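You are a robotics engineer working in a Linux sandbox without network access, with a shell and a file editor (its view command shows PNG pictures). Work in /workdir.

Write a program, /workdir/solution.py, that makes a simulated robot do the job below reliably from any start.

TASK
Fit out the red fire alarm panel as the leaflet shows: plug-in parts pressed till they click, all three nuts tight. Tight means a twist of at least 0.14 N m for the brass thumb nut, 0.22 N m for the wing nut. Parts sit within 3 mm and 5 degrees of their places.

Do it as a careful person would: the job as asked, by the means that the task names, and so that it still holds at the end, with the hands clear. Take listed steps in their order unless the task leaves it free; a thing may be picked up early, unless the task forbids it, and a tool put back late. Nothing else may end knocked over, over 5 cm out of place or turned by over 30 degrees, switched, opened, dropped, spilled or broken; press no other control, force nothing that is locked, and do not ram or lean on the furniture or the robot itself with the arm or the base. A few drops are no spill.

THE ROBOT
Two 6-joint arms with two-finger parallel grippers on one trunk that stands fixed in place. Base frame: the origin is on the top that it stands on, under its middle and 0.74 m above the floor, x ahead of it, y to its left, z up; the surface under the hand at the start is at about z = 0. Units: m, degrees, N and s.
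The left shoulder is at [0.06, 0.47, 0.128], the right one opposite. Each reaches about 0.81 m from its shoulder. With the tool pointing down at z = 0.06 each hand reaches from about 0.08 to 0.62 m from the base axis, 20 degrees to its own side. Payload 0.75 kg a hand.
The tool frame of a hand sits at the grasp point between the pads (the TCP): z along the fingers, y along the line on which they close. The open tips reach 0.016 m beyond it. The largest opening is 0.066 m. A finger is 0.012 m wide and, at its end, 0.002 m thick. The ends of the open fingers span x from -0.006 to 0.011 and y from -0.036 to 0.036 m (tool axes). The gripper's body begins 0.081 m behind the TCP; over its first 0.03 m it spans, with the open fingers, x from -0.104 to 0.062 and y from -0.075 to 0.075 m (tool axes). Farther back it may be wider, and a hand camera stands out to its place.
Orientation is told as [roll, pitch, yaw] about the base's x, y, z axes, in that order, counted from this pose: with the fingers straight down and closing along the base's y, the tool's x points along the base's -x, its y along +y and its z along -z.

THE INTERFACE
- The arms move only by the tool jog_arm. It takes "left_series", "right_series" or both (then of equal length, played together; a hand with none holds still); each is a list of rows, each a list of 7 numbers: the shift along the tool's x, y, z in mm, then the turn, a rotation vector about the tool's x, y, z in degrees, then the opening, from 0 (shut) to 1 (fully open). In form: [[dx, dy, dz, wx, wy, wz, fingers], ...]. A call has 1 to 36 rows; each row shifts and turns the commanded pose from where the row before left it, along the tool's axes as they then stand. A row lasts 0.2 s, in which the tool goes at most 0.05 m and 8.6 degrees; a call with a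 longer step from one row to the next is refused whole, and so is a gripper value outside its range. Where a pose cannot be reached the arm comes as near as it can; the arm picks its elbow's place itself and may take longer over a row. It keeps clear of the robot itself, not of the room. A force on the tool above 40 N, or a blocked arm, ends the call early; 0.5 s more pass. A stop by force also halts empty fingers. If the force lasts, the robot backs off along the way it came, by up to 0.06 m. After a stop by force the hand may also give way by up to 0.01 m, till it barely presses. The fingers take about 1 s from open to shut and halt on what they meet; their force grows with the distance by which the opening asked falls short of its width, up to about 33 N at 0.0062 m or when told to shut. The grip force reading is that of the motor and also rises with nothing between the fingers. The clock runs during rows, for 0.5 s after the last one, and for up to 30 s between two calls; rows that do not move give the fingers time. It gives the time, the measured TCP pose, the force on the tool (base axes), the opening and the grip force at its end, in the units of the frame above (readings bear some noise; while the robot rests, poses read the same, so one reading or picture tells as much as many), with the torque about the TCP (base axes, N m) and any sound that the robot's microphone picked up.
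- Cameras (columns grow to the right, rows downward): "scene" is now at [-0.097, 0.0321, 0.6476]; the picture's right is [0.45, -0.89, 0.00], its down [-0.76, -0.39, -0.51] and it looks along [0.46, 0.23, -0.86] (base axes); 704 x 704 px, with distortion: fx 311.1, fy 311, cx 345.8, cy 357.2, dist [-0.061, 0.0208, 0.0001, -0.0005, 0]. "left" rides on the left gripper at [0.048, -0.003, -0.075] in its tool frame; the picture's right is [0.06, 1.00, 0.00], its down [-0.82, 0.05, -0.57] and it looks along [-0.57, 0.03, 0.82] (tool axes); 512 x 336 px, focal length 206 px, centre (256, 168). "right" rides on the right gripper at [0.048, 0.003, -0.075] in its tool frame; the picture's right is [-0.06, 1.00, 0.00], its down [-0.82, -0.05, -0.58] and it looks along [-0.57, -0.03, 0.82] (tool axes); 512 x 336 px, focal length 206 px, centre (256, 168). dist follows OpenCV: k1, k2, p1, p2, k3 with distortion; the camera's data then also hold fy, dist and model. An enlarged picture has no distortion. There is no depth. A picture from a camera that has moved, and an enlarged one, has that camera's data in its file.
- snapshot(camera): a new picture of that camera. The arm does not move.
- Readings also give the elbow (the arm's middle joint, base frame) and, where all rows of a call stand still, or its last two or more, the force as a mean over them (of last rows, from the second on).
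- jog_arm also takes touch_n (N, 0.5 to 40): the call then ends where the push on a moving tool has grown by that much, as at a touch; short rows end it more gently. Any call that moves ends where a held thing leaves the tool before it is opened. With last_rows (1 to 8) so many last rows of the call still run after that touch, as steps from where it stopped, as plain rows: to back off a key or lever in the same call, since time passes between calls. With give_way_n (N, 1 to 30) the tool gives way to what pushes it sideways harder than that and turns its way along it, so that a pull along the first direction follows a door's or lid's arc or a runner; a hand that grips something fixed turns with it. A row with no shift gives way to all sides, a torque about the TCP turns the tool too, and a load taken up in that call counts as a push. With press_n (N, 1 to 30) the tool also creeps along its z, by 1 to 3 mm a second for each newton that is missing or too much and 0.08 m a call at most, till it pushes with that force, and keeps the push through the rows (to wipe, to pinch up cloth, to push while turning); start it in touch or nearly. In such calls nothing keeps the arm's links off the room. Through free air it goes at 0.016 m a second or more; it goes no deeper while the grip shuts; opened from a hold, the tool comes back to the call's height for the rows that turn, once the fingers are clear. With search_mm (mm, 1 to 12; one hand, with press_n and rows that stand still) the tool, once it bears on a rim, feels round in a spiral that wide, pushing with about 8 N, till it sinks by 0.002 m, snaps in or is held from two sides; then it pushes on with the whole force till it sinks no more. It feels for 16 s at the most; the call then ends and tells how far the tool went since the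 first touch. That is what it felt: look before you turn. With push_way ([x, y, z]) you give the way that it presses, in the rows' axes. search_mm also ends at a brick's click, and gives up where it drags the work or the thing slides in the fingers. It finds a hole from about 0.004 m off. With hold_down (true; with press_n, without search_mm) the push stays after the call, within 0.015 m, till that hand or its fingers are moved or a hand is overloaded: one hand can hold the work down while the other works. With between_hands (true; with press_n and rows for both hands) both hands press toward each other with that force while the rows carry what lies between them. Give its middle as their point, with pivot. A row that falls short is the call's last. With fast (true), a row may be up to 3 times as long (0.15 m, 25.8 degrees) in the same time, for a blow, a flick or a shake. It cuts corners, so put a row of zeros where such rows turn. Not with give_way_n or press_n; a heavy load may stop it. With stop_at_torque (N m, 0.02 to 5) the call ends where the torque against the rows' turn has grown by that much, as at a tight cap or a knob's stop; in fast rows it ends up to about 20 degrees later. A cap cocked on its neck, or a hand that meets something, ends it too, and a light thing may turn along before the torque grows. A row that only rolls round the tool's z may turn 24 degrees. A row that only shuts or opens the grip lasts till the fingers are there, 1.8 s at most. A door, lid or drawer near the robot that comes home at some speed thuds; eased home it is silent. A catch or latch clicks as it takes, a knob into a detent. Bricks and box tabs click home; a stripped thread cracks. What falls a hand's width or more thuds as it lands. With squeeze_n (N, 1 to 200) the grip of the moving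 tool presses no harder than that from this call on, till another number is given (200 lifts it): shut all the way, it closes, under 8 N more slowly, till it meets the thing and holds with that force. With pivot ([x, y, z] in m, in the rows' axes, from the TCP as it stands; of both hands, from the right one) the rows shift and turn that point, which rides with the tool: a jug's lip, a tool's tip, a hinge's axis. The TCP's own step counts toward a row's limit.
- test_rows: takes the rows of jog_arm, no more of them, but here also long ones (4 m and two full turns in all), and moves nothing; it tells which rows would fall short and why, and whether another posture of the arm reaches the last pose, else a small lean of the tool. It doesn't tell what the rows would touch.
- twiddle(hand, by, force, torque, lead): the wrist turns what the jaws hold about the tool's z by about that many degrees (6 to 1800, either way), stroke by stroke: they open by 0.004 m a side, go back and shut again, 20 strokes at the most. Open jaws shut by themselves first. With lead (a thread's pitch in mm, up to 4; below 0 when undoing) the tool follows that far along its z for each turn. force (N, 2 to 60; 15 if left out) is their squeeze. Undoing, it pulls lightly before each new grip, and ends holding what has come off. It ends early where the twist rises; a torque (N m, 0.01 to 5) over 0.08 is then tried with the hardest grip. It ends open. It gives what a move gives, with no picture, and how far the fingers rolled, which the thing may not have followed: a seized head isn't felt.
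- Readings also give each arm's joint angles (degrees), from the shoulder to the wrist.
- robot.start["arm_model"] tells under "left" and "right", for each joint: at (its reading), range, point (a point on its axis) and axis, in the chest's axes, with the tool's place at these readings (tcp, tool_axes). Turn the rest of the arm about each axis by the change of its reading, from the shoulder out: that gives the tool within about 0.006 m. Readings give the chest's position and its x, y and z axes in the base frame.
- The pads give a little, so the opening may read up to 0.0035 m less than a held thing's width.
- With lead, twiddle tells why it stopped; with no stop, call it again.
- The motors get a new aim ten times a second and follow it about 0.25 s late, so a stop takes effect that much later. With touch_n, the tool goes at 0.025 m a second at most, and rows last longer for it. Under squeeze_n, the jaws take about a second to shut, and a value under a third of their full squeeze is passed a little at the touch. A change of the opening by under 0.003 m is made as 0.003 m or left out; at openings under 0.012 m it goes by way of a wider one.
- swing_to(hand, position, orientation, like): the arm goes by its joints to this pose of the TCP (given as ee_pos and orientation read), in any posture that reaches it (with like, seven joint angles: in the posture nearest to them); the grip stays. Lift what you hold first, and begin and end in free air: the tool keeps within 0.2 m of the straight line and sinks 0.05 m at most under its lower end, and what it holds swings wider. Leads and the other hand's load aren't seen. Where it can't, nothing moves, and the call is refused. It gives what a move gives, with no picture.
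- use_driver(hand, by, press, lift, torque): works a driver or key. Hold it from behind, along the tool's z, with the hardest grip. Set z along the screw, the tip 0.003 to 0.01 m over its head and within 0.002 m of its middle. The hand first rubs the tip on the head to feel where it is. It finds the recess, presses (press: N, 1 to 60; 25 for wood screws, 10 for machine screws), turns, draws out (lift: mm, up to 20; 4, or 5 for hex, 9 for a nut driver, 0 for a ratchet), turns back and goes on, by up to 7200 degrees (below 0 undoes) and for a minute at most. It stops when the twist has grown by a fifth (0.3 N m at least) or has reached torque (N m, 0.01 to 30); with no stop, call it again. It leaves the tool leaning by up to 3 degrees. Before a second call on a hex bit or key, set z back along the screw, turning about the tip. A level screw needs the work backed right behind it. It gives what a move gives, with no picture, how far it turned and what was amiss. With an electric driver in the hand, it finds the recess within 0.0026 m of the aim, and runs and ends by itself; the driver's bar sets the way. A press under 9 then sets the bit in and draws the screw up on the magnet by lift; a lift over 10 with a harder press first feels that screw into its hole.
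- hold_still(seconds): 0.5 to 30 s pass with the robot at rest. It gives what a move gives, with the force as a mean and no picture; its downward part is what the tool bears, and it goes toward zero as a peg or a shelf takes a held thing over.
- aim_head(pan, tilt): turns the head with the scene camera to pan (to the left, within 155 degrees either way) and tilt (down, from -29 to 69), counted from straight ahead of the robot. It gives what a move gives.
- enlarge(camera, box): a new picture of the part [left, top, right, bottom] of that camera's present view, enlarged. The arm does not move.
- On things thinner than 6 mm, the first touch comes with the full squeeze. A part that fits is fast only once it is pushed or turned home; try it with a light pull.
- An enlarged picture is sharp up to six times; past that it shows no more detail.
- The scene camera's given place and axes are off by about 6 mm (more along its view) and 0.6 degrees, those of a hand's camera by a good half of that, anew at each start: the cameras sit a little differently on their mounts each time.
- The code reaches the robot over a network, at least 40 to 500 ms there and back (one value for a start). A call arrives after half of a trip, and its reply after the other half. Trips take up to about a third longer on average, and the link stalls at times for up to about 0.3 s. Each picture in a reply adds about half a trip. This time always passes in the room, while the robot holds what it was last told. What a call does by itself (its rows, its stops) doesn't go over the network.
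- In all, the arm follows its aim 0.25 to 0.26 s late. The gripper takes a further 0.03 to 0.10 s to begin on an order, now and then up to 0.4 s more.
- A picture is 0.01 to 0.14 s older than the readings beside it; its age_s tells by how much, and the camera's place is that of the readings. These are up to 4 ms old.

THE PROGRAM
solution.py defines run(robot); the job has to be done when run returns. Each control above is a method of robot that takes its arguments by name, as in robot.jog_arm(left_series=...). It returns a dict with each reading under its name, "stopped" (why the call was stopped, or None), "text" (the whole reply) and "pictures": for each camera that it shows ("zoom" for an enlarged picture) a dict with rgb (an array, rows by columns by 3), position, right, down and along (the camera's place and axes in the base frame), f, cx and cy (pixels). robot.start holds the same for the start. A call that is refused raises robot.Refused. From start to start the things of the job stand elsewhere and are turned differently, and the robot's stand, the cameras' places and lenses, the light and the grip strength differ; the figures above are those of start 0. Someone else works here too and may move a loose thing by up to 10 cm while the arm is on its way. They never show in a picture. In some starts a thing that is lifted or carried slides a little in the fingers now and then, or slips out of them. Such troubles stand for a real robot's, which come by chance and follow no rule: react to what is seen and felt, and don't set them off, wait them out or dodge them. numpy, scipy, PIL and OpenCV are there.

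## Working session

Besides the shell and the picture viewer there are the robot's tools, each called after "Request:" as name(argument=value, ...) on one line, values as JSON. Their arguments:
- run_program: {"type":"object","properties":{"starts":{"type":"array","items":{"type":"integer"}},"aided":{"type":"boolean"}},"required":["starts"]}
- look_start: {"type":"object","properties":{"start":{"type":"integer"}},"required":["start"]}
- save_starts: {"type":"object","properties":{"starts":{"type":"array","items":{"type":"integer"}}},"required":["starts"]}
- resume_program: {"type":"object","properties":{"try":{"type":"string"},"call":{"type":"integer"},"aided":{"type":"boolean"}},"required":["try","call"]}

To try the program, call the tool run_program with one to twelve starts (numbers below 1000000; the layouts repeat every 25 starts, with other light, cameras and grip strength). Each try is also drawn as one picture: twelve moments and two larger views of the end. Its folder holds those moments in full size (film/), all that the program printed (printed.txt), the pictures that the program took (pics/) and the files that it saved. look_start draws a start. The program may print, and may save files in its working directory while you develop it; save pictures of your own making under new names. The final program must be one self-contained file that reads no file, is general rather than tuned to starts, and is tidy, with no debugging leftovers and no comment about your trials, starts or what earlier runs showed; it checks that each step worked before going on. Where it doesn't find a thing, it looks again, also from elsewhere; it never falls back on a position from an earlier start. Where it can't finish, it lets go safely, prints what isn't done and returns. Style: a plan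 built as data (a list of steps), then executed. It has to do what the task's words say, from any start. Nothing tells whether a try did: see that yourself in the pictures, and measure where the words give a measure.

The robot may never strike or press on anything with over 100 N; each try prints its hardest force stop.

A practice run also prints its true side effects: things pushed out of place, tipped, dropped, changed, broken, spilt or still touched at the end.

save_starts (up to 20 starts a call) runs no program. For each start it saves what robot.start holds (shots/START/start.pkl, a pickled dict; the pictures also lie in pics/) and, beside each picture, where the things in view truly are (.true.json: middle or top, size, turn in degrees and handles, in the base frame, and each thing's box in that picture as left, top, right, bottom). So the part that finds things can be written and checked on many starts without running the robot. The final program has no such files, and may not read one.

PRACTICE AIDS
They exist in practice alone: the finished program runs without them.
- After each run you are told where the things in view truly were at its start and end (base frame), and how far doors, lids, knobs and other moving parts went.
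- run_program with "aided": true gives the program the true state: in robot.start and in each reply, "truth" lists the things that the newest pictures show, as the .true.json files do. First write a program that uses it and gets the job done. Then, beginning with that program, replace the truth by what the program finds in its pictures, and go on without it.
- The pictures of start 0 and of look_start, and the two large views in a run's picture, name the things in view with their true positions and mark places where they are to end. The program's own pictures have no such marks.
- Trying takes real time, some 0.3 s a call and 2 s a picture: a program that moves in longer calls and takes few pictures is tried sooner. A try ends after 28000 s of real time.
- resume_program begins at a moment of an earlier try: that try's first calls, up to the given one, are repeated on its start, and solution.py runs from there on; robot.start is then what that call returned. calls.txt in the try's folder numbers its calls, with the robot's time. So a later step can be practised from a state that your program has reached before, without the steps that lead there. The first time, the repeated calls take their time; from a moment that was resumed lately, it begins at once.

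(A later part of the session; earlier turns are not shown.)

```bash
cd /workdir && cat dev/replay.py dev/trace.py dev/e14.py dev/x18.py dev/x19.py dev/ed.py dev/lib.py
```

```text
exec(open('/workdir/dev/show.py').read().split("if __name__")[0])
FITS=[];_refine=refine
def refine(*a,**k): FITS.append(_refine(*a,**k));return FITS[-1]
U=np.r_[[1000]*3,[1/DEG]*3]
class FakeArm:
    def __init__(s,p): s.p=p;s.side=p['side'];s.tool=p['tool'];s.opening=p['opening']
    def look(s,*a,**k): return view_of(s.p)
    def holds(s,*a): return True
def job_at(p,key='before'):
    J=Job.__new__(Job);J.things=[];A=FakeArm(p)
    for n,T,h,g,f in p[key]:
        t=Thing(KINDS[n]);t.T,t.holder,t.grasp,t.fitted=T,(A if h else None),g,f;t.width=(p['opening'] or 0)/MM+1;t.gripped=g;t.votes=np.zeros(4) if h or f else None;J.things.append(t)
    J.case,J.board=J.of_kind(CASE)[0],J.of_kind(BOARD)[0];FITS.clear();J.stale=False
    return J,A
def central(J,p):
    v=view_of(p);return min([t for t in placed(J.things) if not t.fitted and t.kind not in(MAT,REST)],key=lambda t:norm(v.pixels(t.middle)-v.centre))
def out(ims,n=2):
    ims=ims+[0*ims[0]]*(-len(ims)%n);cv2.imwrite('/workdir/tmp/a.jpg',np.vstack([np.hstack(ims[i:i+n]) for i in range(0,len(ims),n)])[...,::-1],[1,90])
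class PlanArm:
    def __init__(s,side,y): s.side=side;s.shoulder=shift(.06,y,.128);s.joints=joint_angles(s.shoulder,pose((.24,y*1.06,.3),TOOL_DOWN))
def plan_job(run,i):
    p=load(run)[i];J,_=job_at(p,'after' if 'after' in p else 'before');J.arms=[PlanArm('left',.47),PlanArm('right',-.47)];J.shunned=[]
    for t in J.things:
        t.examined=True
        if t.holder: t.holder=J.arms[t.holder.side=='right']
    return J
def desc(r): return f"{r.thing.kind.name} {r.arm.side[0]} {'askew ' if r.askew else ''}w={r.width} tilt={tilts(r.thing.T@inverse(r.grasp))/DEG:.0f} c={r.cost:.1f} "+('seat' if r.station is None else f'station zz={r.station[2,2]:.1f}')

import pickle,time,traceback,resource
np.set_printoptions(precision=1,suppress=True,linewidth=220)
U=np.r_[[1000]*3,[1/DEG]*3];LOG=[];TR=open('trace.txt','w');CALLS=[0];JOB=[None]
def tr(*a): print(*a,file=TR,flush=True)
def save(): pickle.dump(LOG,open('log.pkl','wb'));pickle.dump(JL,open('joints.pkl','wb'))
def state(): return [(t.kind.name,t.T,t.holder.side if t.holder else None,t.grasp,t.fitted) for t in JOB[0].things] if JOB[0] else []
def wrap(owner,name,after=None,before=None):
    f=getattr(owner,name)
    def g(*a,**k):
        b=before(*a,**k) if before else None
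        r=f(*a,**k)
        if after: after(r,b,*a,**k)
        return r
    setattr(owner,name,g)
def keep(view,b,arm,*a,**k):
    side=getattr(arm,'side','scene');view.no=len(LOG)
    LOG.append(dict(rgb=cv2.imencode('.jpg',view.rgb,[1,95])[1],f=view.f,cx=view.centre[0]+.5,cy=view.centre[1]+.5,T=view.T,reading=view.reading,side=side,
        tool=arm.tool if side!='scene' else None,opening=getattr(arm,'opening',None),before=state()))
wrap(Arm,'look',keep);wrap(Head,'look',keep)
def note(tag):
    LOG[-1]['tag']=tag;LOG[-1]['after']=state();return f'#{len(LOG)-1}'
def t_follow(r,b,A,path,push=None,**k):
    e=difference(A.tool,tool_pose(A.shoulder,path[-1]))*U
    tr(f"   {A.reply['clock']:.0f}s {A.side[0]} n={len(path)} d={difference(A.tool,b)[:3]*1000} err={e} F={A.force}",f'push={-push[-1][2]:.0f}' if push is not None else '',A.reply['stopped'] or '',[v for k,v in A.reply.items() if 'sound' in k or 'hear' in k] or '') if not k.get('quiet') and not (push is not None and len(path)==2 and abs(path[1][5]-path[0][5])>DEG) else 0
wrap(Arm,'follow',t_follow,lambda A,*a,**k:A.tool)
wrap(Arm,'grip',lambda r,b,A,j,**k:tr(f'   grip {j*1000:.0f} -> {A.opening*1000:.1f} {A.reply[A.side+"_gripper_force"]} moved {difference(A.tool,b)*U}',A.reply['stopped'] or ''),lambda A,*a,**k:A.tool)
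FITS=[];_refine=refine
def refine(*a,**k): FITS.append(_refine(*a,**k));return FITS[-1]
def mid(t,T): return T@pose(t.kind.middle)
wrap(Job,'sight',lambda r,b,J,A,t,*a,**k:tr('  sight',note('sight '+t.kind.name),[round(f.score,2) for f in FITS],difference(mid(t,t.T),mid(t,b))*U,'at',t.middle*1000,'low',round(apply(t.T,t.kind.corners)[:,2].min()*1000,1)),lambda J,A,t,*a,**k:(FITS.clear(),t.T)[1])
wrap(Job,'sight_held',lambda r,b,J,A,t,v:tr('  held',note('held '+t.kind.name),[round(f.score,2) for f in FITS],difference(t.grasp,b)*U,f'o={A.opening*1000:.1f}'),lambda J,A,t,v:(FITS.clear(),t.grasp)[1])
wrap(Job,'sight_panel',lambda r,b,J,v,s:(tr('  panel',note('panel'),[(round(f.score,2),f.count) for f in FITS],difference(J.seat(s),b)*U),FITS.clear()),lambda J,v,s:(FITS.clear(),J.seat(s))[1])
wrap(Job,'examine',lambda r,b,J,A,t,n:note('examined'))
wrap(Job,'tell_way_up',lambda r,b,J,t,*a:t.votes is not None and tr('   marks',None if b is None else (b*100).round(),(t.votes*100).round(),'' if r is FLIPS[0] else 'FLIP'),lambda J,t,*a:t.votes)
def t_route(r,b,J,step): tr(f' route {r.thing.kind.name} {r.arm.side[0]} {"station" if r.station is not None else "seat"} {"askew"*int(r.askew)} cost {r.cost:.1f} w={r.width} cpu {time.process_time():.0f}')
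wrap(Job,'route',t_route)
for n in('pick','set_down','insert','examine','park','survey','tighten','recover','push_home','seek','note_fall','find_panel'):
    if hasattr(Job,n): wrap(Job,n,None,lambda J,*a,n=n,**k:tr(' *',n) if n!='park' else None)
wrap(Job,'survey',lambda r,b,J,*a,**k:tr(' survey',note('survey'),'missing',[t.kind.name for t in J.things if t.T is None][:6]))
wrap(Job,'__init__',lambda r,b,J,robot:JOB.__setitem__(0,J))
wrap(Calibration,'sight_case',lambda r,b,C,e,*a:tr('  cal',getattr(e,'side','head'),round(r.score,2),r.count))
wrap(Calibration,'sight_fingers',lambda r,b,C,A,*a:tr('  fingers',round(r.score,2),A.errors/np.r_[[MM]*3,[DEG]*8,[MM]*3,[DEG]*3]))
JL=[]
def t_send(r,b,A,rows,**k):
    if not r: tr('   !!',A.reply['stopped'],[(x,v) for x,v in A.reply.items() if 'reach' in x],A.tool[:3,3]*1000,A.joints/DEG)
wrap(Arm,'send',t_send)
wrap(Arm,'follow',lambda r,b,A,path,push=None,**k:JL.append((A.side,A.reply['clock'],b[0],b[1],A.reading,joint_angles(A.given_shoulder,A.aim),path[-1]-A.zeros,A.bias.copy(),A.aim_known and r,push is not None,k,A.reply[A.side+'_joint angles'],getattr(JOB[0].held_by(A),'kind',CASE).name,A.force)),lambda A,*a,**k:(A.reading,joint_angles(A.given_shoulder,A.aim)))
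wrap(Arm,'roll',lambda r,b,A,a,*x,**k:tr(f'   roll {a/DEG:.1f} q6={A.joints[5]/DEG:.1f} tw={A.twist:.2f} lag={(joint_angles(A.given_shoulder,A.aim)[5]-A.reading[5])/DEG:.1f} o={A.opening*1000:.1f} d={difference(A.tool,b)[:3]*1000}',[(k,v) for k,v in A.reply.items() if 'hear' in k] or ''),lambda A,*a,**k:A.tool)
wrap(Job,'sight_seated',lambda r,b,J,A,t,s:tr('  seated',note('seated'),[round(f.score,2) for f in FITS],(t.T-J.seat(s))[:3,3]*1000,round(difference(t.T,b)[5]/DEG,1),'lean',[round(lean(f.T)/DEG,1) for f in FITS]),lambda J,A,t,s:(FITS.clear(),t.T)[1])
wrap(Arm,'feel_round',lambda r,b,A:tr('   felt',difference(A.tool,b)*U,FELT[0],A.clicked),lambda A:A.tool)
FELT=[0];HEARD=set()
def t_listen(r,b,A,reply):
    h=[(k,v) for k,v in reply.items() if 'hear' in k]
    if h: tr('   HEARD',h,reply.get('clock'))
wrap(Arm,'listen',t_listen)
wrap(Arm,'send',lambda r,b,A,rows,**k:'search_mm' in k and FELT.__setitem__(0,(A.reply['stopped'],A.force,[(x,v) for x,v in A.reply.items() if not x.startswith(('left','right','chest','head','text','pict','stopped'))])))
wrap(Arm,'swing',lambda r,b,A,q:tr(f"   {A.reply['clock']:.0f}s swing moved {difference(A.tool,b[0])[:3]*1000} bias was {b[1]/DEG}",'' if A.aim_known else 'AIM UNKNOWN'),lambda A,q:(A.tool,A.bias))
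def t_trouble(self,*a): Exception.__init__(self,*a);tr('TROUBLE',*a,f'#{len(LOG)-1}',[round(f.score,2) for f in FITS[-4:]])
Trouble.__init__=t_trouble
wrap(Job,'enter',lambda r,b,J,t,s,u:tr('  entered h',round(J.height(t,s)*1000,1),'tilt',round(float(tilts(t.holder.tool))/DEG)))
wrap(Job,'let_go',None,lambda J,A,t,T:tr('  let go',difference(A.tool@t.grasp,T)*U))
def finish(): save();print(f'cpu {time.process_time():.0f} s, {resource.getrusage(0).ru_maxrss//1024} MB')
import os
def run(robot):
    J=Job(robot);k=int(os.getcwd().split('start')[-1].split('_')[0]);t0=time.time()
    try:
        if 'tweak' in globals(): tweak(J,k)
        J.persist(J.prepare)
        for i in STEPS.get(k,range(20)):
            step=PLAN[i];tr('STEP',i,step.kind.name,f"{J.arms[0].robot.start['clock'] and ''}{max(a.reply['clock'] for a in J.arms):.0f}s");save()
            if not J.persist(functools.partial(J.advance,step)):
                print('FAILED',i);tr('FAILED',i);J.persist(J.withdraw)
                for t in J.of_kind(step.kind):
                    if t.fitted: t.secured=True
                if i==0: break
        J.persist(J.withdraw)
    except Exception: tr(traceback.format_exc());print(traceback.format_exc()[-300:])
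    finish()
STEPS={}

MOST_MISHAPS=6
STEPS={k:[16,17,18,19] for k in range(12)}
STEPS.update({1:[0,1,2,7,8],4:[0,2,4,6,14],7:[0,7,8,14,15]})

MOST_MISHAPS=8
def sub(f,a,b):
    f='/workdir/'+(f if '/' in f else __import__('glob').glob('src/'+f+'_*.py',root_dir='/workdir')[0]);s=open(f).read();assert s.count(a)==1,(f,a,s.count(a));open(f,'w').write(s.replace(a,b))
def between(f,a,b,new):
    """replaces from a up to (not including) b"""
    f='/workdir/'+(f if '/' in f else __import__('glob').glob('src/'+f+'_*.py',root_dir='/workdir')[0]);s=open(f).read();assert s.count(a)==1,(f,a,s.count(a));i=s.index(a);j=s.index(b,i+1) if b else len(s);open(f,'w').write(s[:i]+new+s[j:])
import sys,glob,pickle,time,os
os.environ.setdefault('OMP_NUM_THREADS','1')
for _f in sorted(glob.glob('/workdir/src/*.py')): exec(compile(open(_f).read(),_f,'exec'))
sys.path.insert(0,'/workdir/dev')
from mont import mont
np.set_printoptions(precision=3,suppress=True,linewidth=200)
def load(run):
    L=pickle.load(open((glob.glob(f'/workdir/runs/{run}/log.pkl')+glob.glob(f'/workdir/runs/{run}*/log.pkl'))[0],'rb'))
    for p in L:
        if 'rgb' in p and np.ndim(p['rgb'])<3: p['rgb']=cv2.imdecode(p['rgb'],1)
    return L
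def draw(view,bodies,s=1,g=.7,crop=None):
    im=(255*(view.rgb/255.)**g).astype('u1');im=cv2.resize(im,None,fx=s,fy=s,interpolation=cv2.INTER_CUBIC);allp=[]
    for i,(shape,T) in enumerate(bodies):
        o=Outline(view,shape,T,[b for j,b in enumerate(bodies) if j!=i],most=3000)
        if not len(o.points): continue
        o.measure(3);a=o.agreement(np.zeros(len(o.points)));allp.append(o.pixels)
        for p,k in zip((o.pixels+.5)*s-.5,a): cv2.circle(im,(int(round(p[0]*16)),int(round(p[1]*16))),12,(0,255,0) if k>.35 else (255,0,255),-1,cv2.LINE_AA,4)
    if crop and allp:
        c=(allp[0].min(0)+allp[0].max(0))/2*s;im=cv2.getRectSubPix(im,(crop,crop) if np.isscalar(crop) else crop,(float(round(c[0]))+.5,float(round(c[1]))+.5))
    return im
def bundle(build,params,groups,free=None,spreads=(3,2,1.5,1,1,.8),spacing=2.,hold=2.,stiff=None):
    """groups: list of [views,T]; refines params (mm) and each T."""
    free=list(free or params);p0=dict(params)
    for spread in spreads:
        cache={}
        def get(key):
            if key not in cache:
                bd=(lambda p:build(p,key)) if key is not None else build
                shape=Shape(bd(params),spacing);D=[]
                for k in free:
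                    for e in (1e-4,-1e-4):
                        s2=Shape(bd({**params,k:params[k]+e}),spacing)
                        if len(s2.points)==len(shape.points): D.append((s2.points-shape.points)/e);break
                    else: D.append(0*shape.points)
                cache[key]=shape,np.stack(D,-1)
            return cache[key]
        data=[]
        for g in groups:
            d=[]
            for v in g[0]:
                shape,D=get(getattr(v,'key',None));o=Outline(v,shape,g[1],getattr(v,'others',()),most=1500)
                if len(o.points)<6: continue
                o.measure(int(2.5*spread+2));J=o.rates(g[1][:3,3])
                d.append((o,np.c_[J,np.einsum('ni,nik->nk',J[:,:3]@g[1][:3,:3],D[o.index])]))
            data.append(d)
        n=len(free);dp=np.zeros(n);steps=np.zeros((len(groups),6));K=doubt(.02,.1) if stiff is None else stiff
        for it in range(5):
            H=np.eye(n)/hold**2;b=-np.array([params[k]-p0[k] for k in free])/hold**2;keep=[]
            for d,st in zip(data,steps):
                A=np.zeros((6+n,6+n));c=np.zeros(6+n);A[:6,:6]=K
                for o,J in d:
                    off,w=o.match(J@np.r_[st,dp],spread);w=w/(.5+spread)**2;A+=(J.T*w)@J;c+=J.T@(w*off)
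                Ai=np.linalg.inv(A[:6,:6]);H+=A[6:,6:]-A[6:,:6]@Ai@A[:6,6:];b+=c[6:]-A[6:,:6]@Ai@c[:6];keep.append((Ai,A[:6,6:],c[:6]))
            dp=np.linalg.solve(H,b);steps=np.array([Ai@(c-B@dp) for Ai,B,c in keep])
        for k,d in zip(free,dp): params[k]+=d
        for g,st in zip(groups,steps): g[1]=nudged(g[1],st)
    sd=np.sqrt(np.diag(np.linalg.inv(H)))
    print(' '.join(f'{k}={params[k]:.2f}'+(f'({s:.2f})' if s>.08 else '') for k,s in zip(free,sd)))
    return params
def plot(series,title='',size=(300,220),lines=False):
    """series: list of (x,y); returns an RGB picture."""
    w,h=size;im=np.full((h,w,3),255,'u1');X=np.concatenate([s[0] for s in series]);Y=np.concatenate([s[1] for s in series])
    x0,x1,y0,y1=X.min(),X.max()+1e-9,Y.min(),Y.max()+1e-9
    f=lambda x,y:(int(40+(x-x0)/(x1-x0)*(w-48)),int(h-18-(y-y0)/(y1-y0)*(h-36)))
    if x0<0<x1: cv2.line(im,f(0,y0),f(0,y1),(200,200,200))
    if y0<0<y1: cv2.line(im,f(x0,0),f(x1,0),(200,200,200))
    for s,c in zip(series,[(200,0,0),(0,140,0),(0,0,220),(200,120,0),(150,0,150),(0,150,150)]*9):
        pts=[f(x,y) for x,y in zip(*s)]
        for p in pts: cv2.circle(im,p,2,c,-1)
        if lines: cv2.polylines(im,[np.array(pts)],False,c)
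    for t,p in((f'{y1:.2f}',(0,22)),(f'{y0:.2f}',(0,h-18)),(f'{x0:.2f}',(36,h-3)),(f'{x1:.2f}',(w-45,h-3)),(title,(70,11))): cv2.putText(im,t,p,0,.38,(0,0,0))
    return im
def view_of(p):
    v=View(dict(rgb=p['rgb'],f=p['f'],cx=p['cx'],cy=p['cy']),p['T']);v.reading=p['reading']
    if p.get('tool') is not None: v.screens=[(finger_screen(round(p['opening']/MM)),p['tool'])]
    return v
def gam(im,g=.7): return (255*(im/255.)**g).astype('u1')
def ortho(views,z=0.,res=.001,x=(-.1,.75),y=(-.8,.9)):
    X,Y=np.meshgrid(np.arange(x[1],x[0],-res),np.arange(y[1],y[0],-res),indexing='ij');P=np.stack([X,Y,0*X+z],-1)
    out=np.zeros((*X.shape,3),'u1');best=np.full(X.shape,-1.)
    for v in views:
        px=v.pixels(P);w=np.minimum(px,np.array([v.width,v.height])-1-px).min(-1);m=(w>best)&(w>0)&(v.depth(P)>.05)
        out[m]=v.sample(v.rgb,px)[m];best[m]=w[m]
    return out
```

```bash
cd /workdir && grep -n "no clear way" runs/019_start7/trace.txt | head -3; n=$(grep -n "no clear way" runs/019_start7/trace.txt | head -1 | cut -d: -f1); sed -n $((n-40)),$((n+8))p runs/019_start7/trace.txt | cut -c1-220; cat src/e_kinematics.py; cat src/b_solids.py | sed -n 1,102p
```

```text
1350:TROUBLE no clear way for the left arm #248 [0.73]
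1357:TROUBLE no clear way for the left arm #248 [0.73]
1364:TROUBLE no clear way for the left arm #248 [0.73]
   1673s l n=3 d=[ -0.1   0.5 -17.3] err=[ 0.4 -0.5  0.1  0.1 -0.1 -0.2] F=[ 1.5 -1.5  5.1]   
  held #243 [0.85] [-0.1  0.1  0.3 -0.2  0.1 -0.1] o=8.6
  panel #243 [(0.68, 651)] [ 0.1 -0.1 -0.1 -0.1  0.1 -0. ]
   1674s l n=1 d=[ 0.1  0.8 -2.3] err=[ 0.4  0.2  0.2  0.1 -0.  -0.2] F=[ 1.4 -2.2  5.2]   
   1675s l n=1 d=[-0.2 -0.2 -2.6] err=[ 0.1 -0.1 -0.1 -0.1  0.3  0.2] F=[ 0.8 -2.   6.4]   
   1676s l n=1 d=[ 0.1  0.3 -2.4] err=[ 0.1  0.2  0.  -0.  -0.2 -0. ] F=[ 2.4 -2.5  8.8]   
   1677s l n=1 d=[-0.1  0.  -0.2] err=[ 0.   0.2  1.4 -0.1 -0.1 -0. ] F=[-0.1  1.5  9.3]   
   1678s l n=1 d=[ 0.   0.  -0.1] err=[ 0.1  0.2  1.3 -0.1 -0.1 -0. ] F=[-0.9  1.   9.2]   
   1679s l n=1 d=[ 0.   0.  -0.1] err=[ 0.1  0.2  1.2 -0.1 -0.1 -0.1] F=[-0.7  1.6  8.8]   
   1680s l n=1 d=[-0.2  0.  -1.9] err=[-0.2  0.   0.6 -0.2 -0.3  0. ] F=[ 2.3 -0.2 11.2] push=2  
   1681s l n=1 d=[ 0.1  0.2 -1.7] err=[ 0.1  0.2  0.8 -0.1 -0.3  0.1] F=[ 4.2 -1.5 12.1] push=2  
   HEARD [('heard', 'snap')] 1682.5
   1682s l n=1 d=[-0.2 -0.2 -1.2] err=[-0.2 -0.2  1.3 -0.1 -0.1  0. ] F=[ 2.6 -0.6 11.8] push=2  ['snap']
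  entered h 1.3 tilt 1
  let go [ 0.1 -0.   1.3 -0.6 -0.8  0.1]
   1684s l n=1 d=[-0.   0.1 -0.1] err=[-0.   0.1 -0.1  0.1 -0.1  0. ] F=[ 7.2 -4.   3. ]   
   grip 17 -> 16.9 0.0 moved [ 0.2 -0.1 -0.  -0.1 -0.1  0. ] 
   1687s l n=5 d=[-1.   0.3 41.2] err=[-0.   0.2  1.2 -0.1 -0.2 -0.2] F=[ 4.1 -2.  -4.9]   
STEP 13 fuse 0.01687s
 route fuse l station  cost 12.3 w=20 cpu 142
 * examine
   1693s l n=19 d=[-189.1  -92.3  -18.8] err=[ 1.3  1.1 -1.1  0.2 -0.4  0.1] F=[ 1.8 -1.5  5.8]   
   1694s swing moved [-1.4 -0.2  0.5] bias was [ 0.  -0.1  0.1 -0.1  0.   0. ] 
  sight #245 [0.63, 0.64, 0.64, 0.59] [ 0.9 -0.5  0.4  0.2 -0.3 -0.3] at [121.6 231.4   4.9] low -0.1
   marks None [  0.   0. -10. -10.] FLIP
 route fuse l station  cost 10.7 w=24 cpu 143
 * pick
   1704s l n=33 d=[-41.1   8.5  -8.2] err=[-0.1  0.2  1.4 -0.4  0.2  0.2] F=[-3.9 -9.7 -3.8]   
   1705s swing moved [-0.4  0.1 -0.4] bias was [-0.   0.3 -0.   0.1 -0.   0. ] 
  sight #246 [0.76, 0.76, 0.76, 0.65] [-0.1  0.3 -1.5 -0.  -1.1  0.6] at [121.5 231.7   3.4] low -1.8
   1707s l n=4 d=[ -0.2   0.3 -26.5] err=[-0.4  0.4  0.1 -0.1  0.2  0.2] F=[-0.5 -0.2  5.7]   
  sight #247 [0.73, 0.67] [-0.4 -0.1  0.3 -0.1  0.2 -0.1] at [121.1 231.6   3.7] low -1.5
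   1708s l n=1 d=[-0.1 -0.7 -7. ] err=[-0.2 -0.4  0.  -0.1  0.   0.1] F=[-0.7 -3.   5.9]   
   1709s l n=1 d=[ 0.1 -0.3 -7. ] err=[-0.1 -0.6  0.  -0.1  0.1 -0. ] F=[-1.3 -2.4  5.1]   
   1710s l n=1 d=[ 0.3  0.3 -1.6] err=[ 0.2 -0.2  0.3 -0.2 -0.  -0.1] F=[-1.8 -1.7 10. ]   
   grip 0 -> 22.7 32.6 moved [ 0.   0.9  0.1  0.2 -0.1  0.1] 
   1713s l n=5 d=[-0.5 -0.3 40.1] err=[-0.5 -0.3  0.1 -0.2  0.3 -0.2] F=[ 0.2  1.  -9.4]   
  held #248 [0.73] [-0.7  0.   0.5 -0.1 -0.4  0.1] o=22.7
 route fuse l station  cost 4.8 w=24 cpu 144
 * set_down
TROUBLE no clear way for the left arm #248 [0.73]
 * recover
   grip 0 -> 22.7 32.6 moved [-0.  -1.1  1.  -0.2  0.1  0.2] 
   1719s l n=1 d=[-0.1 -0.2  0.1] err=[-0.1 -0.2  0.1 -0.2 -0.   0.1] F=[ 0.5  0.6 -2.2]   
   1721s l n=5 d=[-0.1 -0.3 30.1] err=[-0.1 -0.3  0.1 -0.3  0.6 -0.1] F=[ 0.8  0.6 -9.2]   
 route fuse l station  cost 4.8 w=24 cpu 148
 * set_down
TROUBLE no clear way for the left arm #248 [0.73]
 * recover
# ---------------------------------------------------------------------------
# Kinematics. A chain is the shoulder's pose and six joints, all counted as on the right arm.
# ---------------------------------------------------------------------------

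ELBOW = np.array([0.0598, 0.0, 0.3])
FOREARM = 0.2999
WRIST_TO_TOOL = 0.1997
JOINT_LOW = np.array([-175, -104, 2, -175, -105, -175]) * DEG
JOINT_HIGH = np.array([175, 70, 178, 175, 126, 175]) * DEG


def joint_frames(shoulder, q):
    """The frame after each joint, and last the tool's."""
    steps = (turn(z=q[0]), turn(y=q[1]), shift(*ELBOW) @ turn(y=q[2]), shift(z=FOREARM) @ turn(z=q[3]),
             turn(y=q[4]), turn(z=q[5]), shift(z=WRIST_TO_TOOL))
    return list(itertools.accumulate(steps, np.matmul, initial=shoulder))[1:]


def tool_pose(shoulder, q):
    return joint_frames(shoulder, q)[-1]


def joint_rates(shoulder, q):
    """The tool's step for a turn of each joint."""
    *frames, tool = joint_frames(shoulder, q)
    axes = np.array([T[:3, k] for T, k in zip(frames, (2, 1, 1, 2, 1, 2))])
    return np.c_[np.cross(axes, [tool[:3, 3] - T[:3, 3] for T in frames]), axes].T


def joint_angles(shoulder, T):
    """The joints for one or many tool poses, elbow up and wrist bent down; not numbers where out of reach."""
    T = inverse(shoulder) @ T
    x, y, z = np.moveaxis(T[..., :3, 3] - WRIST_TO_TOOL * T[..., :3, 2], -1, 0)
    upper, lead = norm(ELBOW), math.atan2(ELBOW[0], ELBOW[2])
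    out = np.hypot(x, y)
    cosine = (out ** 2 + z ** 2 - upper ** 2 - FOREARM ** 2) / (2 * upper * FOREARM)
    bend = np.arccos(np.where(np.abs(cosine) <= 1, cosine, np.nan))
    waist = np.arctan2(y, x)
    rise = np.arctan2(out, z) - np.arctan2(FOREARM * np.sin(bend), upper + FOREARM * np.cos(bend))
    c, s, cp, sp = np.cos(waist), np.sin(waist), np.cos(rise + bend), np.sin(rise + bend)
    forearm = np.stack([c * cp, s * cp, -sp, -s, c, 0 * c, c * sp, s * sp, cp], -1).reshape(*waist.shape, 3, 3)
    W = forearm @ T[..., :3, :3]
    return np.stack([waist, rise - lead, bend + lead, np.arctan2(W[..., 1, 2], W[..., 0, 2]),
                     np.arccos(np.clip(W[..., 2, 2], -1, 1)), np.arctan2(W[..., 2, 1], -W[..., 2, 0])], -1)


# ---------------------------------------------------------------------------
# Shapes: every thing is a set of convex solids, written down in millimetres.
# ---------------------------------------------------------------------------

MOST_FACES = 26


class Solid:
    """The convex body between two polygons with matching corners; its colour may be a pair (sides, top)."""

    def __init__(self, first, second, colour, bevel=0.0, rims=(True, True), sides=True):
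        a, b = np.array(first, float) * MM, np.array(second, float) * MM
        self.corners = np.vstack([a, b])
        self.bevel = bevel * MM
        a2, b2 = np.roll(a, -1, 0), np.roll(b, -1, 0)
        normals = unit(np.vstack([np.cross(b2 - a, b - a2), np.cross(a, a2).sum(0), np.cross(b, b2).sum(0)]))
        middles = np.vstack([(a + a2 + b + b2) / 4, a.mean(0), b.mean(0)])
        normals *= np.sign(((middles - self.corners.mean(0)) * normals).sum(1))[:, None]
        self.planes = np.c_[normals, -(normals * middles).sum(1)]
        sides_colour, top_colour = np.broadcast_to(colour, (2, 3))
        self.colours = np.where(normals[:, 2:] > 0.9, top_colour, sides_colour)
        self.edges = []
        for i in range(len(a)):
            if rims[0]:
                self.edges.append((a[i], a2[i], normals[i], normals[-2]))
            if rims[1]:
                self.edges.append((b[i], b2[i], normals[i], normals[-1]))
            if sides is True or (sides and i in sides):
                self.edges.append((a[i], b[i], normals[i], normals[(i - 1) % len(a)]))


def oblong(x, y, length, width, z):
    return [(x + i * length / 2, y + j * width / 2, z) for i, j in ((-1, -1), (1, -1), (1, 1), (-1, 1))]


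def circle(x, y, diameter, z, corners=24, start=0.0):
    angles = start + np.arange(corners) * 2 * math.pi / corners
    return [(x + diameter / 2 * math.cos(a), y + diameter / 2 * math.sin(a), z) for a in angles]


def box(x, y, length, width, low, high, colour, bevel=0.0, **edges):
    return [Solid(oblong(x, y, length, width, low), oblong(x, y, length, width, high), colour, bevel, **edges)]


def rod(x, y, diameter, low, high, colour, tip=None, corners=24, start=0.0, bevel=0.0, **edges):
    return [Solid(circle(x, y, diameter, low, corners, start), circle(x, y, tip or diameter, high, corners, start),
                  colour, bevel, **edges)]


def walls(outline, profile, colour, bevel=0.0, sides=True):
    """A closed wall: outline(inset, z) gives its corners, profile its cross-section as (inset, z)."""
    rings = np.array([outline(inset, z) for inset, z in profile])
    return [Solid(rings[:, i - 1], rings[:, i], colour, bevel, (False, False), sides) for i in range(rings.shape[1])]


def rim_profile(low, high, wall, lead):
    inner = [(wall - lead, high), (wall, high - 1.3 * lead)] if lead else [(wall, high)]
    return [(0, low), (0, high), *inner, (wall, low)]


def collar(x, y, length, width, low, high, wall, colour, lead=0.0, **edges):
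    """An oblong wall of the given outer size; lead is the width of the slope that leads into it."""
    return walls(lambda inset, z: oblong(x, y, length - 2 * inset, width - 2 * inset, z),
                 rim_profile(low, high, wall, lead), colour, **edges)


def ring(x, y, diameter, low, high, wall, colour, lead=0.0, corners=20, **edges):
    return walls(lambda inset, z: circle(x, y, diameter - 2 * inset, z, corners),
                 rim_profile(low, high, wall, lead), colour, **edges)


class Shape:
    """Solids, with points along their edges for matching against pictures.

    dye: a colour by which a thin shape is told from the edges that run beside it."""

    def __init__(self, solids, spacing=2.0, dye=None):
        self.solids, self.dye = solids, dye
        self.planes = np.tile([0.0, 0.0, 0.0, -1.0], (len(solids), MOST_FACES, 1))
        self.colours = np.zeros((len(solids), MOST_FACES, 3))
        for i, solid in enumerate(solids):
            self.planes[i, :len(solid.planes)] = solid.planes
            self.colours[i, :len(solid.planes)] = solid.colours
        self.low = np.array([s.corners.min(0) for s in solids])
        self.high = np.array([s.corners.max(0) for s in solids])
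        picks = np.array(list(itertools.product((0, 1), repeat=3)))
        self.boxes = np.where(picks[None], self.high[:, None], self.low[:, None])
        self.size = self.high.max(0) - self.low.min(0)
        self.middle = (self.high.max(0) + self.low.min(0)) / 2
        rows = []
        for i, solid in enumerate(solids):
            for p, q, a, b in solid.edges:
                length = norm(q - p)
                trim = min(0.25, 1.2 * MM / length)
                count = max(1, int(length * (1 - 2 * trim) / (spacing * MM) + 0.37))
                for t in trim + (1 - 2 * trim) * (np.arange(count) + 0.5) / count:
                    rows.append([*(p + t * (q - p)), *((q - p) / length), *a, *b, solid.bevel, i])
        rows = np.array(rows).reshape(-1, 14)
        self.points, self.along, self.face_a, self.face_b = (rows[:, i:i + 3] for i in (0, 3, 6, 9))
        self.bevel, self.owner = rows[:, 12], rows[:, 13].astype(int)
```

```bash
cd /workdir && cat src/c_models.py
```

```text
# ---------------------------------------------------------------------------
# The things of the job. A part's origin is the middle of its underside as it sits in the panel.
# ---------------------------------------------------------------------------

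RED, PINK, BLACK, SLATE = (150, 40, 38), (170, 85, 85), (24, 22, 24), (62, 62, 65)
WHITE, GREY, STEEL, BRASS = (215, 215, 215), (128, 132, 136), (110, 105, 105), (150, 115, 30)
ORANGE, BLUE, YELLOW, GREEN = (205, 100, 30), (50, 100, 190), (200, 160, 30), (45, 115, 65)
UNLINED = dict(rims=(False, False), sides=False)
TOP_RIM = dict(rims=(False, True), sides=False)

STUDS = ((-114, 79), (74, 7))
PINS = ((-114, 3), (74, 71))
TALL_STUD = (-32, -62)

UPRIGHT, ON_SIDE = np.eye(4), turn(y=90 * DEG)
ON_FRONT, ON_WINGS, ON_HEAD = (turn(x=angle * DEG) for angle in (90, 119, 180))


def spans(rows):
    """Middles and half sizes of boxes given as (x from, x to, y from, y to, z from, z to) in millimetres."""
    ends = np.array(rows, float).reshape(-1, 3, 2) * MM
    return np.c_[ends.mean(2), np.abs(ends[..., 1] - ends[..., 0]) / 2]


def span(x, y, length, width, low, high):
    return x - length / 2, x + length / 2, y - width / 2, y + width / 2, low, high


class Kind:
    """What all things of one sort share.

    tint: brightness, red less green and green less blue, against the bench's, and how much the first may vary.
    hull: the boxes that it fills. turns: how many times it looks alike in a full turn about its z.
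    rests: the ways it may lie, the usual one first. grips: (axis, width, spots) by which it may be held.
    marks: solids that tell the faces of a plain block apart. close: its solids for close views, if they differ."""

    def __init__(self, name, solids, tint, hull=None, turns=1, rests=(UPRIGHT,), grips=(), marks=(), close=(), spacing=1.5, dye=None):
        self.name, self.tint, self.turns, self.rests, self.grips = name, np.array(tint), turns, rests, grips
        self.shape, self.marked = Shape(solids, spacing, dye), bool(marks)
        self.close = Shape([*(close or solids), *marks], spacing) if marks or close else self.shape
        self.middle, self.size = self.shape.middle, self.shape.size
        self.hull = np.r_[self.middle, self.size / 2][None] if hull is None else spans(hull)
        self.likenesses = np.array([turn(z=2 * math.pi * i / turns) for i in range(turns)])
        self.corners = np.vstack([solid.corners for solid in solids])

    def resting(self, axes, x, y, ground):
        """The pose with these axes whose middle is over a spot, and whose lowest corner is on the ground."""
        R = axes[:3, :3]
        return pose(np.r_[(x, y) - (R @ self.middle)[:2], ground - (self.corners @ R[2]).min()], R)


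def finger_solids(opening, margin=0.0):
    solids = []
    for side in (-1, 1):
        def section(z, back, front, thick):
            inner = opening / 2 + 0.1 + (16 - z) * 0.095
            corners = ((back - margin, -margin), (front + margin, -margin),
                       (front + margin, thick + margin), (back - margin, thick + margin))
            return [(x, side * (inner + y), z) for x, y in corners]
        tip, knee = section(16 + margin, -1, 9.1, 1.7), section(-34, -18.3, 19, 18.85)
        solids.append(Solid(tip, knee, BLACK, rims=(True, False), sides=(0, 2)))
        if margin:
            solids += [Solid(knee, section(-48, -22, 31, 22), BLACK),
                       Solid(section(-48, -22, 31, 22), section(-62, -24, 31, 22), BLACK)]
    return solids


@functools.lru_cache(maxsize=None)
def finger_screen(opening):
    return Shape(finger_solids(opening, 1.0), 50)


def case_kind():
    rim, faint_rim = (collar(0, 0, 300, 220, 1, 29.8, 3, RED, bevel=1.2, sides=sides) for sides in ((1, 2), False))
    solids = box(0, 0, 296, 216, 0, 6, PINK, **UNLINED)
    hull = [span(0, 0, 300, 220, 0, 6), span(*TALL_STUD, 6, 6, 6, 84), span(113, -60, 27, 39.5, 6, 42),
            *(span(x, 0, 3, 220, 0, 30) for x in (-148.5, 148.5)), *(span(0, y, 300, 3, 0, 30) for y in (-108.5, 108.5)),
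            span(-32, -62, 213, 32, 6, 16), span(118, 52, 46, 88, 6, 16)]
    for x, y in itertools.product((-55, 15), (13, 73)):
        solids += rod(x, y, 8.2, 6, 16.2, (STEEL, WHITE), corners=16, **TOP_RIM)
    for places, top, tip, taper in ((STUDS, 27.1, 3.3, 1), (PINS, 24.3, 2.4, 4)):
        for x, y in places:
            solids += rod(x, y, 11.2, 6, 16.2, ((90, 25, 10), BRASS), corners=6, start=30 * DEG, **TOP_RIM)
            solids += rod(x, y, 4.8, 16.2, top - taper, STEEL, corners=12, rims=(False, False))
            solids += rod(x, y, 4.8, top - taper, top, (STEEL, WHITE), tip=tip, corners=12, **TOP_RIM)
            hull.append(span(x, y, 5, 5, 6, top))
    solids += rod(*TALL_STUD, 5.4, 6, 70, RED, corners=16, **UNLINED)
    solids += rod(*TALL_STUD, 6, 70, 83, STEEL, corners=16, rims=(False, False))
    solids += rod(*TALL_STUD, 6, 83, 84, (STEEL, WHITE), tip=4.2, corners=12, **TOP_RIM)
    for x in (-87, 23):
        solids += collar(x, -62, 102.9, 31.9, 6, 16, 2.8, (BLACK, SLATE))
    solids += collar(118, 52, 46.1, 88.1, 6, 15.9, 3.5, ((140, 65, 62), (170, 170, 170)), lead=1.7, sides=(1, 2))
    solids += box(113, -60, 27.2, 39.5, 6, 36.1, (BLACK, SLATE)) + collar(113, -60, 26.4, 38.8, 36.1, 42.1, 2, (BLACK, SLATE))
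    return Kind("case", rim + solids, (-0.35, 0.81, 0.04, 0.3), hull, close=faint_rim + solids, spacing=2.5)


def board_kind():
    solids = box(0, 0, 210, 99.8, 0, 2, ((40, 100, 55), (70, 125, 85)), sides=False)
    hull = [span(0, 0, 210, 100, 0, 2), span(0, 0, 30, 20, 2, 28), span(60, -32, 27, 27, 2, 7)]
    for x, y in STUDS + PINS:
        solids += rod(x + 20, y - 43, 6.4, 1.9, 2.02, (50, 50, 50), corners=12, **TOP_RIM)
    sockets = [(x, 36, 28.8, 17.8, 10, 2.15, colour, 0.9) for x, colour in zip((-57, -19, 19, 57), (ORANGE, BLUE, YELLOW, WHITE))]
    sockets += [(x, -8, 9.8, 49.8, 12, 2.7, WHITE, 1.45) for x in (-76, -42)]
    sockets += [(x, 2, 19.65, 24.65, 8, 2.1, ((45, 45, 47), (95, 95, 98)), 1) for x in (42, 74)]
    sockets += [(x, -36, 28.6, 14.6, 9, 2, (BLACK, SLATE), 1) for x in (-12, 24)]
    for x, y, length, width, top, wall, colour, lead in sockets:
        solids += collar(x, y, length, width, 2, top, wall, colour, lead)
        hull.append(span(x, y, length, width, 2, top))
    solids += ring(60, -32, 27, 2, 7.2, 2.2, WHITE, 1)
    for i in range(-3, 4):
        solids += box(i * 28 / 6, 0, 2, 20, 2, 28, ((15, 15, 15), (50, 50, 52)))
    solids += box(0, 0, 29.8, 19.8, 2, 5, (15, 15, 15), **UNLINED)
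    return Kind("circuit board", solids, (-0.5, -0.42, 0.27, 0.4), hull, spacing=2.0,
                grips=((0, 30, ((0, 0, 14),)), (1, 20, ((0, 0, 14),))))


def mat_kind():
    solids, hull = box(0, 0, 216, 268, 0, 6, (75, 78, 82), 1), [span(0, 0, 216, 268, 0, 6)]
    pockets = [(x, -99, 28.4, 17, 11) for x in (-78, -26, 26, 78)] + [(x, -41, 28.4, 14, 11) for x in (26, 78)]
    for x, y, length, width, top in pockets + [(x, 75, 8.6, 49.7, 15.7) for x in (-78, -26)]:
        solids += collar(x, y, length, width, 6, top, 1.5, (BLACK, SLATE))
        hull.append(span(x, y, length, width, 6, top))
    return Kind("mat", solids, (-0.44, -0.03, -0.05, 0.12), hull, spacing=4.0)


def rest_kind():
    sizes = ((0, 0, 220, 80, 0, 4), (-65, 0, 10, 79.6, 4, 14), (65, 0, 10, 79.6, 4, 14))
    return Kind("board rest", [box(*size, SLATE)[0] for size in sizes], (-0.55, -0.03, -0.04, 0.15),
                [span(*size) for size in sizes], 2, spacing=3.0)


def stand_hull(x, y, width):
    """Steps that cover a leaflet stand whose lower edge is at x, y; it leans back towards +y."""
    return [(x - width / 2, x + width / 2, y + 0.51 * low - 2, y + 200, low, high)
            for low, high in itertools.pairwise((*range(0, 120, 8), *range(120, 271, 15)))]


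def leaflet_kind():
    def strip(x, width, **edges):
        return Solid(oblong(x, 1.5, width, 3, 1), oblong(x, 55.5, width, 3, 101), (190, 190, 185), **edges)

    solids = [strip(0, 340, **UNLINED), strip(-190, 40, rims=(True, False), sides=(0,)), strip(190, 40, rims=(True, False), sides=(1,))]
    return Kind("leaflet", solids, (0.25, 0.06, 0.08, 0.2), stand_hull(0, 0, 430), spacing=3.0)


def neighbour_kind():
    """The job next door, known by its green block: with it go a bin, a smoke alarm, a tray and a leaflet stand."""
    solids = box(0, 0, 98, 55, 0, 12, (160, 185, 135)) + box(0, 0, 60, 22, 11, 12.1, WHITE, **TOP_RIM)
    hull = [span(0, 0, 100, 58, 0, 13), span(12, -107, 66, 96, 0, 33), span(170, -59, 140, 140, 0, 62),
            span(95, -59, 30, 30, 0, 10), span(335, -77, 110, 110, 0, 25), *stand_hull(171, 112, 440)]
    return Kind("neighbour", solids, (0.25, -0.06, 0.24, 0.15), hull, spacing=3.0)


def plug_kind(name, colour, tint):
    keyed = box(0, 0, 24, 13, 3, 21, colour, 0.8) + box(0, 1.22, 24, 10.55, 0, 4, colour, 0.5, rims=(True, False))
    marks = []
    for x in (-7.5, 0, 7.5):
        marks += rod(x, 0, 4.6, 20, 21.05, (150, 150, 150), corners=12, **TOP_RIM) + box(x, -6.05, 4.8, 1, 11.5, 17.2, (45, 40, 42))
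    return Kind(name + " plug", box(0, 0, 24, 13, 0, 21, colour, 1), tint, rests=(ON_FRONT, UPRIGHT, ON_SIDE), marks=marks, close=keyed,
                grips=((0, 24, ((0, 0, 6), (0, 0, 10.5), (0, 0, 14))), (1, 13, ((0, 0, 7), (0, 0, 14))), (2, 21, ((0, 0, 10.5),))))


def thumb_nut_kind():
    solids = rod(0, 0, 19.9, 3.9, 14, BRASS) + rod(0, 0, 12, 0, 3.9, BRASS, corners=16)
    solids += rod(0, 0, 5.7, 13, 14.02, (40, 30, 10), corners=12, **TOP_RIM)
    solids += rod(0, 0, 7.6, -0.02, 1, (90, 65, 20), corners=12, rims=(True, False), sides=False)
    return Kind("thumb nut", solids, (-0.2, 0.21, 0.74, 0.6), turns=24, rests=(UPRIGHT, ON_FRONT, ON_HEAD),
                grips=((0, 20, ((0, 0, 9),)), (2, 14, ((0, 0, 7),))))


def wing_nut_kind():
    solids = rod(0, 0, 15, 0, 8.1, STEEL, corners=20) + rod(0, 0, 6.7, -0.02, 8.12, (40, 40, 40), corners=12, sides=False)
    wing = ((5, 1), (9.7, 1), (17.85, 8.9), (17.1, 16.3), (15.4, 18.2), (8.9, 17.1), (5, 8.3))
    solids += [Solid(*([(side * x, y, z) for x, z in wing] for y in (-1.6, 1.6)), STEEL, 0.5) for side in (-1, 1)]
    hull = [span(0, 0, 15, 15, 0, 8), span(-12.8, 0, 9.6, 3, 3, 18), span(12.8, 0, 9.6, 3, 3, 18)]
    rests = (ON_FRONT, *(turn(y=a * DEG) @ ON_FRONT for a in (-17, 17)), ON_WINGS, UPRIGHT)
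    return Kind("wing nut", solids, (-0.15, -0.03, -0.01, 0.5), hull, 2, rests, spacing=1.0,
                grips=((0, 35.5, ((0, 0, 12),)), (1, 15, ((0, 0, 5),))))


def display_kind():
    solids = box(0, 0, 48.2, 64, 8, 22, WHITE, 0.6) + box(0, 0, 43.3, 59.2, 21, 22.1, (45, 45, 47), **TOP_RIM)
    solids += box(0, 19.1, 37.1, 14.6, 21, 22.2, (130, 180, 125), **TOP_RIM) + box(0, -32, 40, 0.4, 12, 20, GREEN)
    for y, colour in ((2.4, (200, 55, 50)), (-8.9, YELLOW), (-20.2, (50, 170, 85))):
        solids += rod(-14.1, y, 7.4, 21, 22.2, colour, corners=10, **TOP_RIM)
    solids += box(0, 0, 22, 34, 0, 8, BLACK, **UNLINED)
    return Kind("display", solids, (-0.2, 0, 0.02, 0.7), [span(0, 0, 48, 64, 8, 22), span(0, 0, 22, 34, 0, 8)], spacing=2.0,
                rests=(UPRIGHT, ON_FRONT), grips=((0, 48, ((0, 0, 14), (0, -18, 14), (0, 18, 14))),))


def supply_kind():
    solids = box(0, 0, 37.8, 79.8, 0, 46.2, (130, 132, 132), 0.5)
    for i in range(-4, 5):
        solids += box(0, 7.5 * i, 26, 2.8, 45, 46.3, (50, 50, 50), **TOP_RIM)
    return Kind("power supply", solids, (-0.1, -0.03, 0, 0.5), turns=2, rests=(UPRIGHT, ON_SIDE, ON_FRONT), spacing=2.5,
                grips=((0, 38, ((0, 0, 29), (0, -20, 29), (0, 20, 29))), (2, 46, ((0, 0, 23),))))


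def strap_kind():
    solids = box(0, 0, 140, 32.6, 9, 12, YELLOW, 0.4) + rod(0, 0, 7.4, 11, 12.05, (40, 35, 15), corners=12, **TOP_RIM)
    solids += box(0, -14.8, 140, 3, 0, 9, YELLOW, 0.4) + box(0, 14.8, 140, 3, 0, 9, YELLOW, 0.4)
    return Kind("strap", solids, (-0.04, 0.17, 0.94, 0.3), turns=2, spacing=2.0,
                grips=((1, 33, tuple((x, 0, 6) for x in (-55, -28, 0, 28, 55))),))


CASE, BOARD, MAT, REST, LEAFLET, NEIGHBOUR = case_kind(), board_kind(), mat_kind(), rest_kind(), leaflet_kind(), neighbour_kind()
THUMB_NUT, WING_NUT, DISPLAY, SUPPLY, STRAP = thumb_nut_kind(), wing_nut_kind(), display_kind(), supply_kind(), strap_kind()
ORANGE_PLUG = plug_kind("orange", ORANGE, (-0.12, 0.58, 0.64, 0.3))
BLUE_PLUG = plug_kind("blue", BLUE, (-0.17, -0.38, -0.5, 0.3))
YELLOW_PLUG = plug_kind("yellow", YELLOW, (0.07, 0.18, 0.97, 0.25))
WHITE_PLUG = plug_kind("white", WHITE, (0.48, 0.03, 0.03, 0.15))
CARD_BLUE = (35, 70, 135)
CARD = Kind("card", box(0, 0, 4.3, 44, 0, 40, CARD_BLUE, 0.7) + box(0, 0, 6, 18, 19, 33, BLACK)
            + box(0, 0, 4.4, 38, 0.7, 7.6, (150, 120, 40)),
            (-0.6, -0.33, -0.42, 0.5), [span(0, 0, 4.2, 44, 0, 40)], 2, (UPRIGHT, ON_SIDE),
            ((0, 4, ((0, 0, 26), *((0, y, z) for y in (-15, 15) for z in (12, 31)))), (1, 44, ((0, 0, 18), (0, 0, 30)))), dye=CARD_BLUE)
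RELAY = Kind("relay", box(0, 0, 15.3, 20, 0, 24, GREY, 0.8), (0.1, -0.03, -0.04, 0.18), None, 2, (ON_SIDE, ON_FRONT, UPRIGHT),
             ((1, 20, ((0, 0, 6), (0, 0, 12), (0, 0, 16))), (0, 15, ((0, 0, 7), (0, 0, 15))), (2, 24, ((0, 0, 12),))),
             box(0, 0, 8.1, 12.2, 23, 24.05, (200, 195, 180), **TOP_RIM))
FUSE = Kind("fuse", box(0, 0, 24, 10, 0, 20, (190, 45, 40), 0.8), (-0.27, 0.97, 0.05, 0.35), None, 2, (ON_FRONT, UPRIGHT, ON_SIDE),
            ((0, 24, ((0, 0, 6), (0, 0, 10), (0, 0, 13.5))), (1, 10, ((0, 0, 7), (0, 0, 13.5))), (2, 20, ((0, 0, 10),))),
            box(0, 0, 16.4, 3.8, 19, 20.05, (170, 170, 170), **TOP_RIM))
BUZZER = Kind("buzzer", rod(0, 0, 22, 0, 16, (BLACK, SLATE), bevel=0.8) + rod(0, 0, 4.3, 15, 16.05, WHITE, corners=16, **TOP_RIM),
              (-0.67, 0, -0.03, 0.2), None, 24, (UPRIGHT, ON_FRONT), ((0, 22, ((0, 0, 10.5),)), (2, 16, ((0, 0, 8),))),
              rod(0, 0, 4.3, 15, 16.05, WHITE, corners=12, **TOP_RIM), rod(0, 0, 22, 0, 16, (BLACK, SLATE), bevel=0.8))
BATTERY = Kind("battery", box(0, 0, 96, 25, 0, 62, (45, 45, 50), 0.6), (-0.9, -0.03, -0.04, 0.3), None, 2, (UPRIGHT, ON_FRONT, ON_SIDE),
               ((1, 25, ((0, 0, 42), (-20, 0, 42), (20, 0, 42))), (2, 62, ((0, 0, 31),))),
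               box(-18, -12.1, 48, 1, 41, 51, (45, 45, 51), **UNLINED), spacing=3.0)
```

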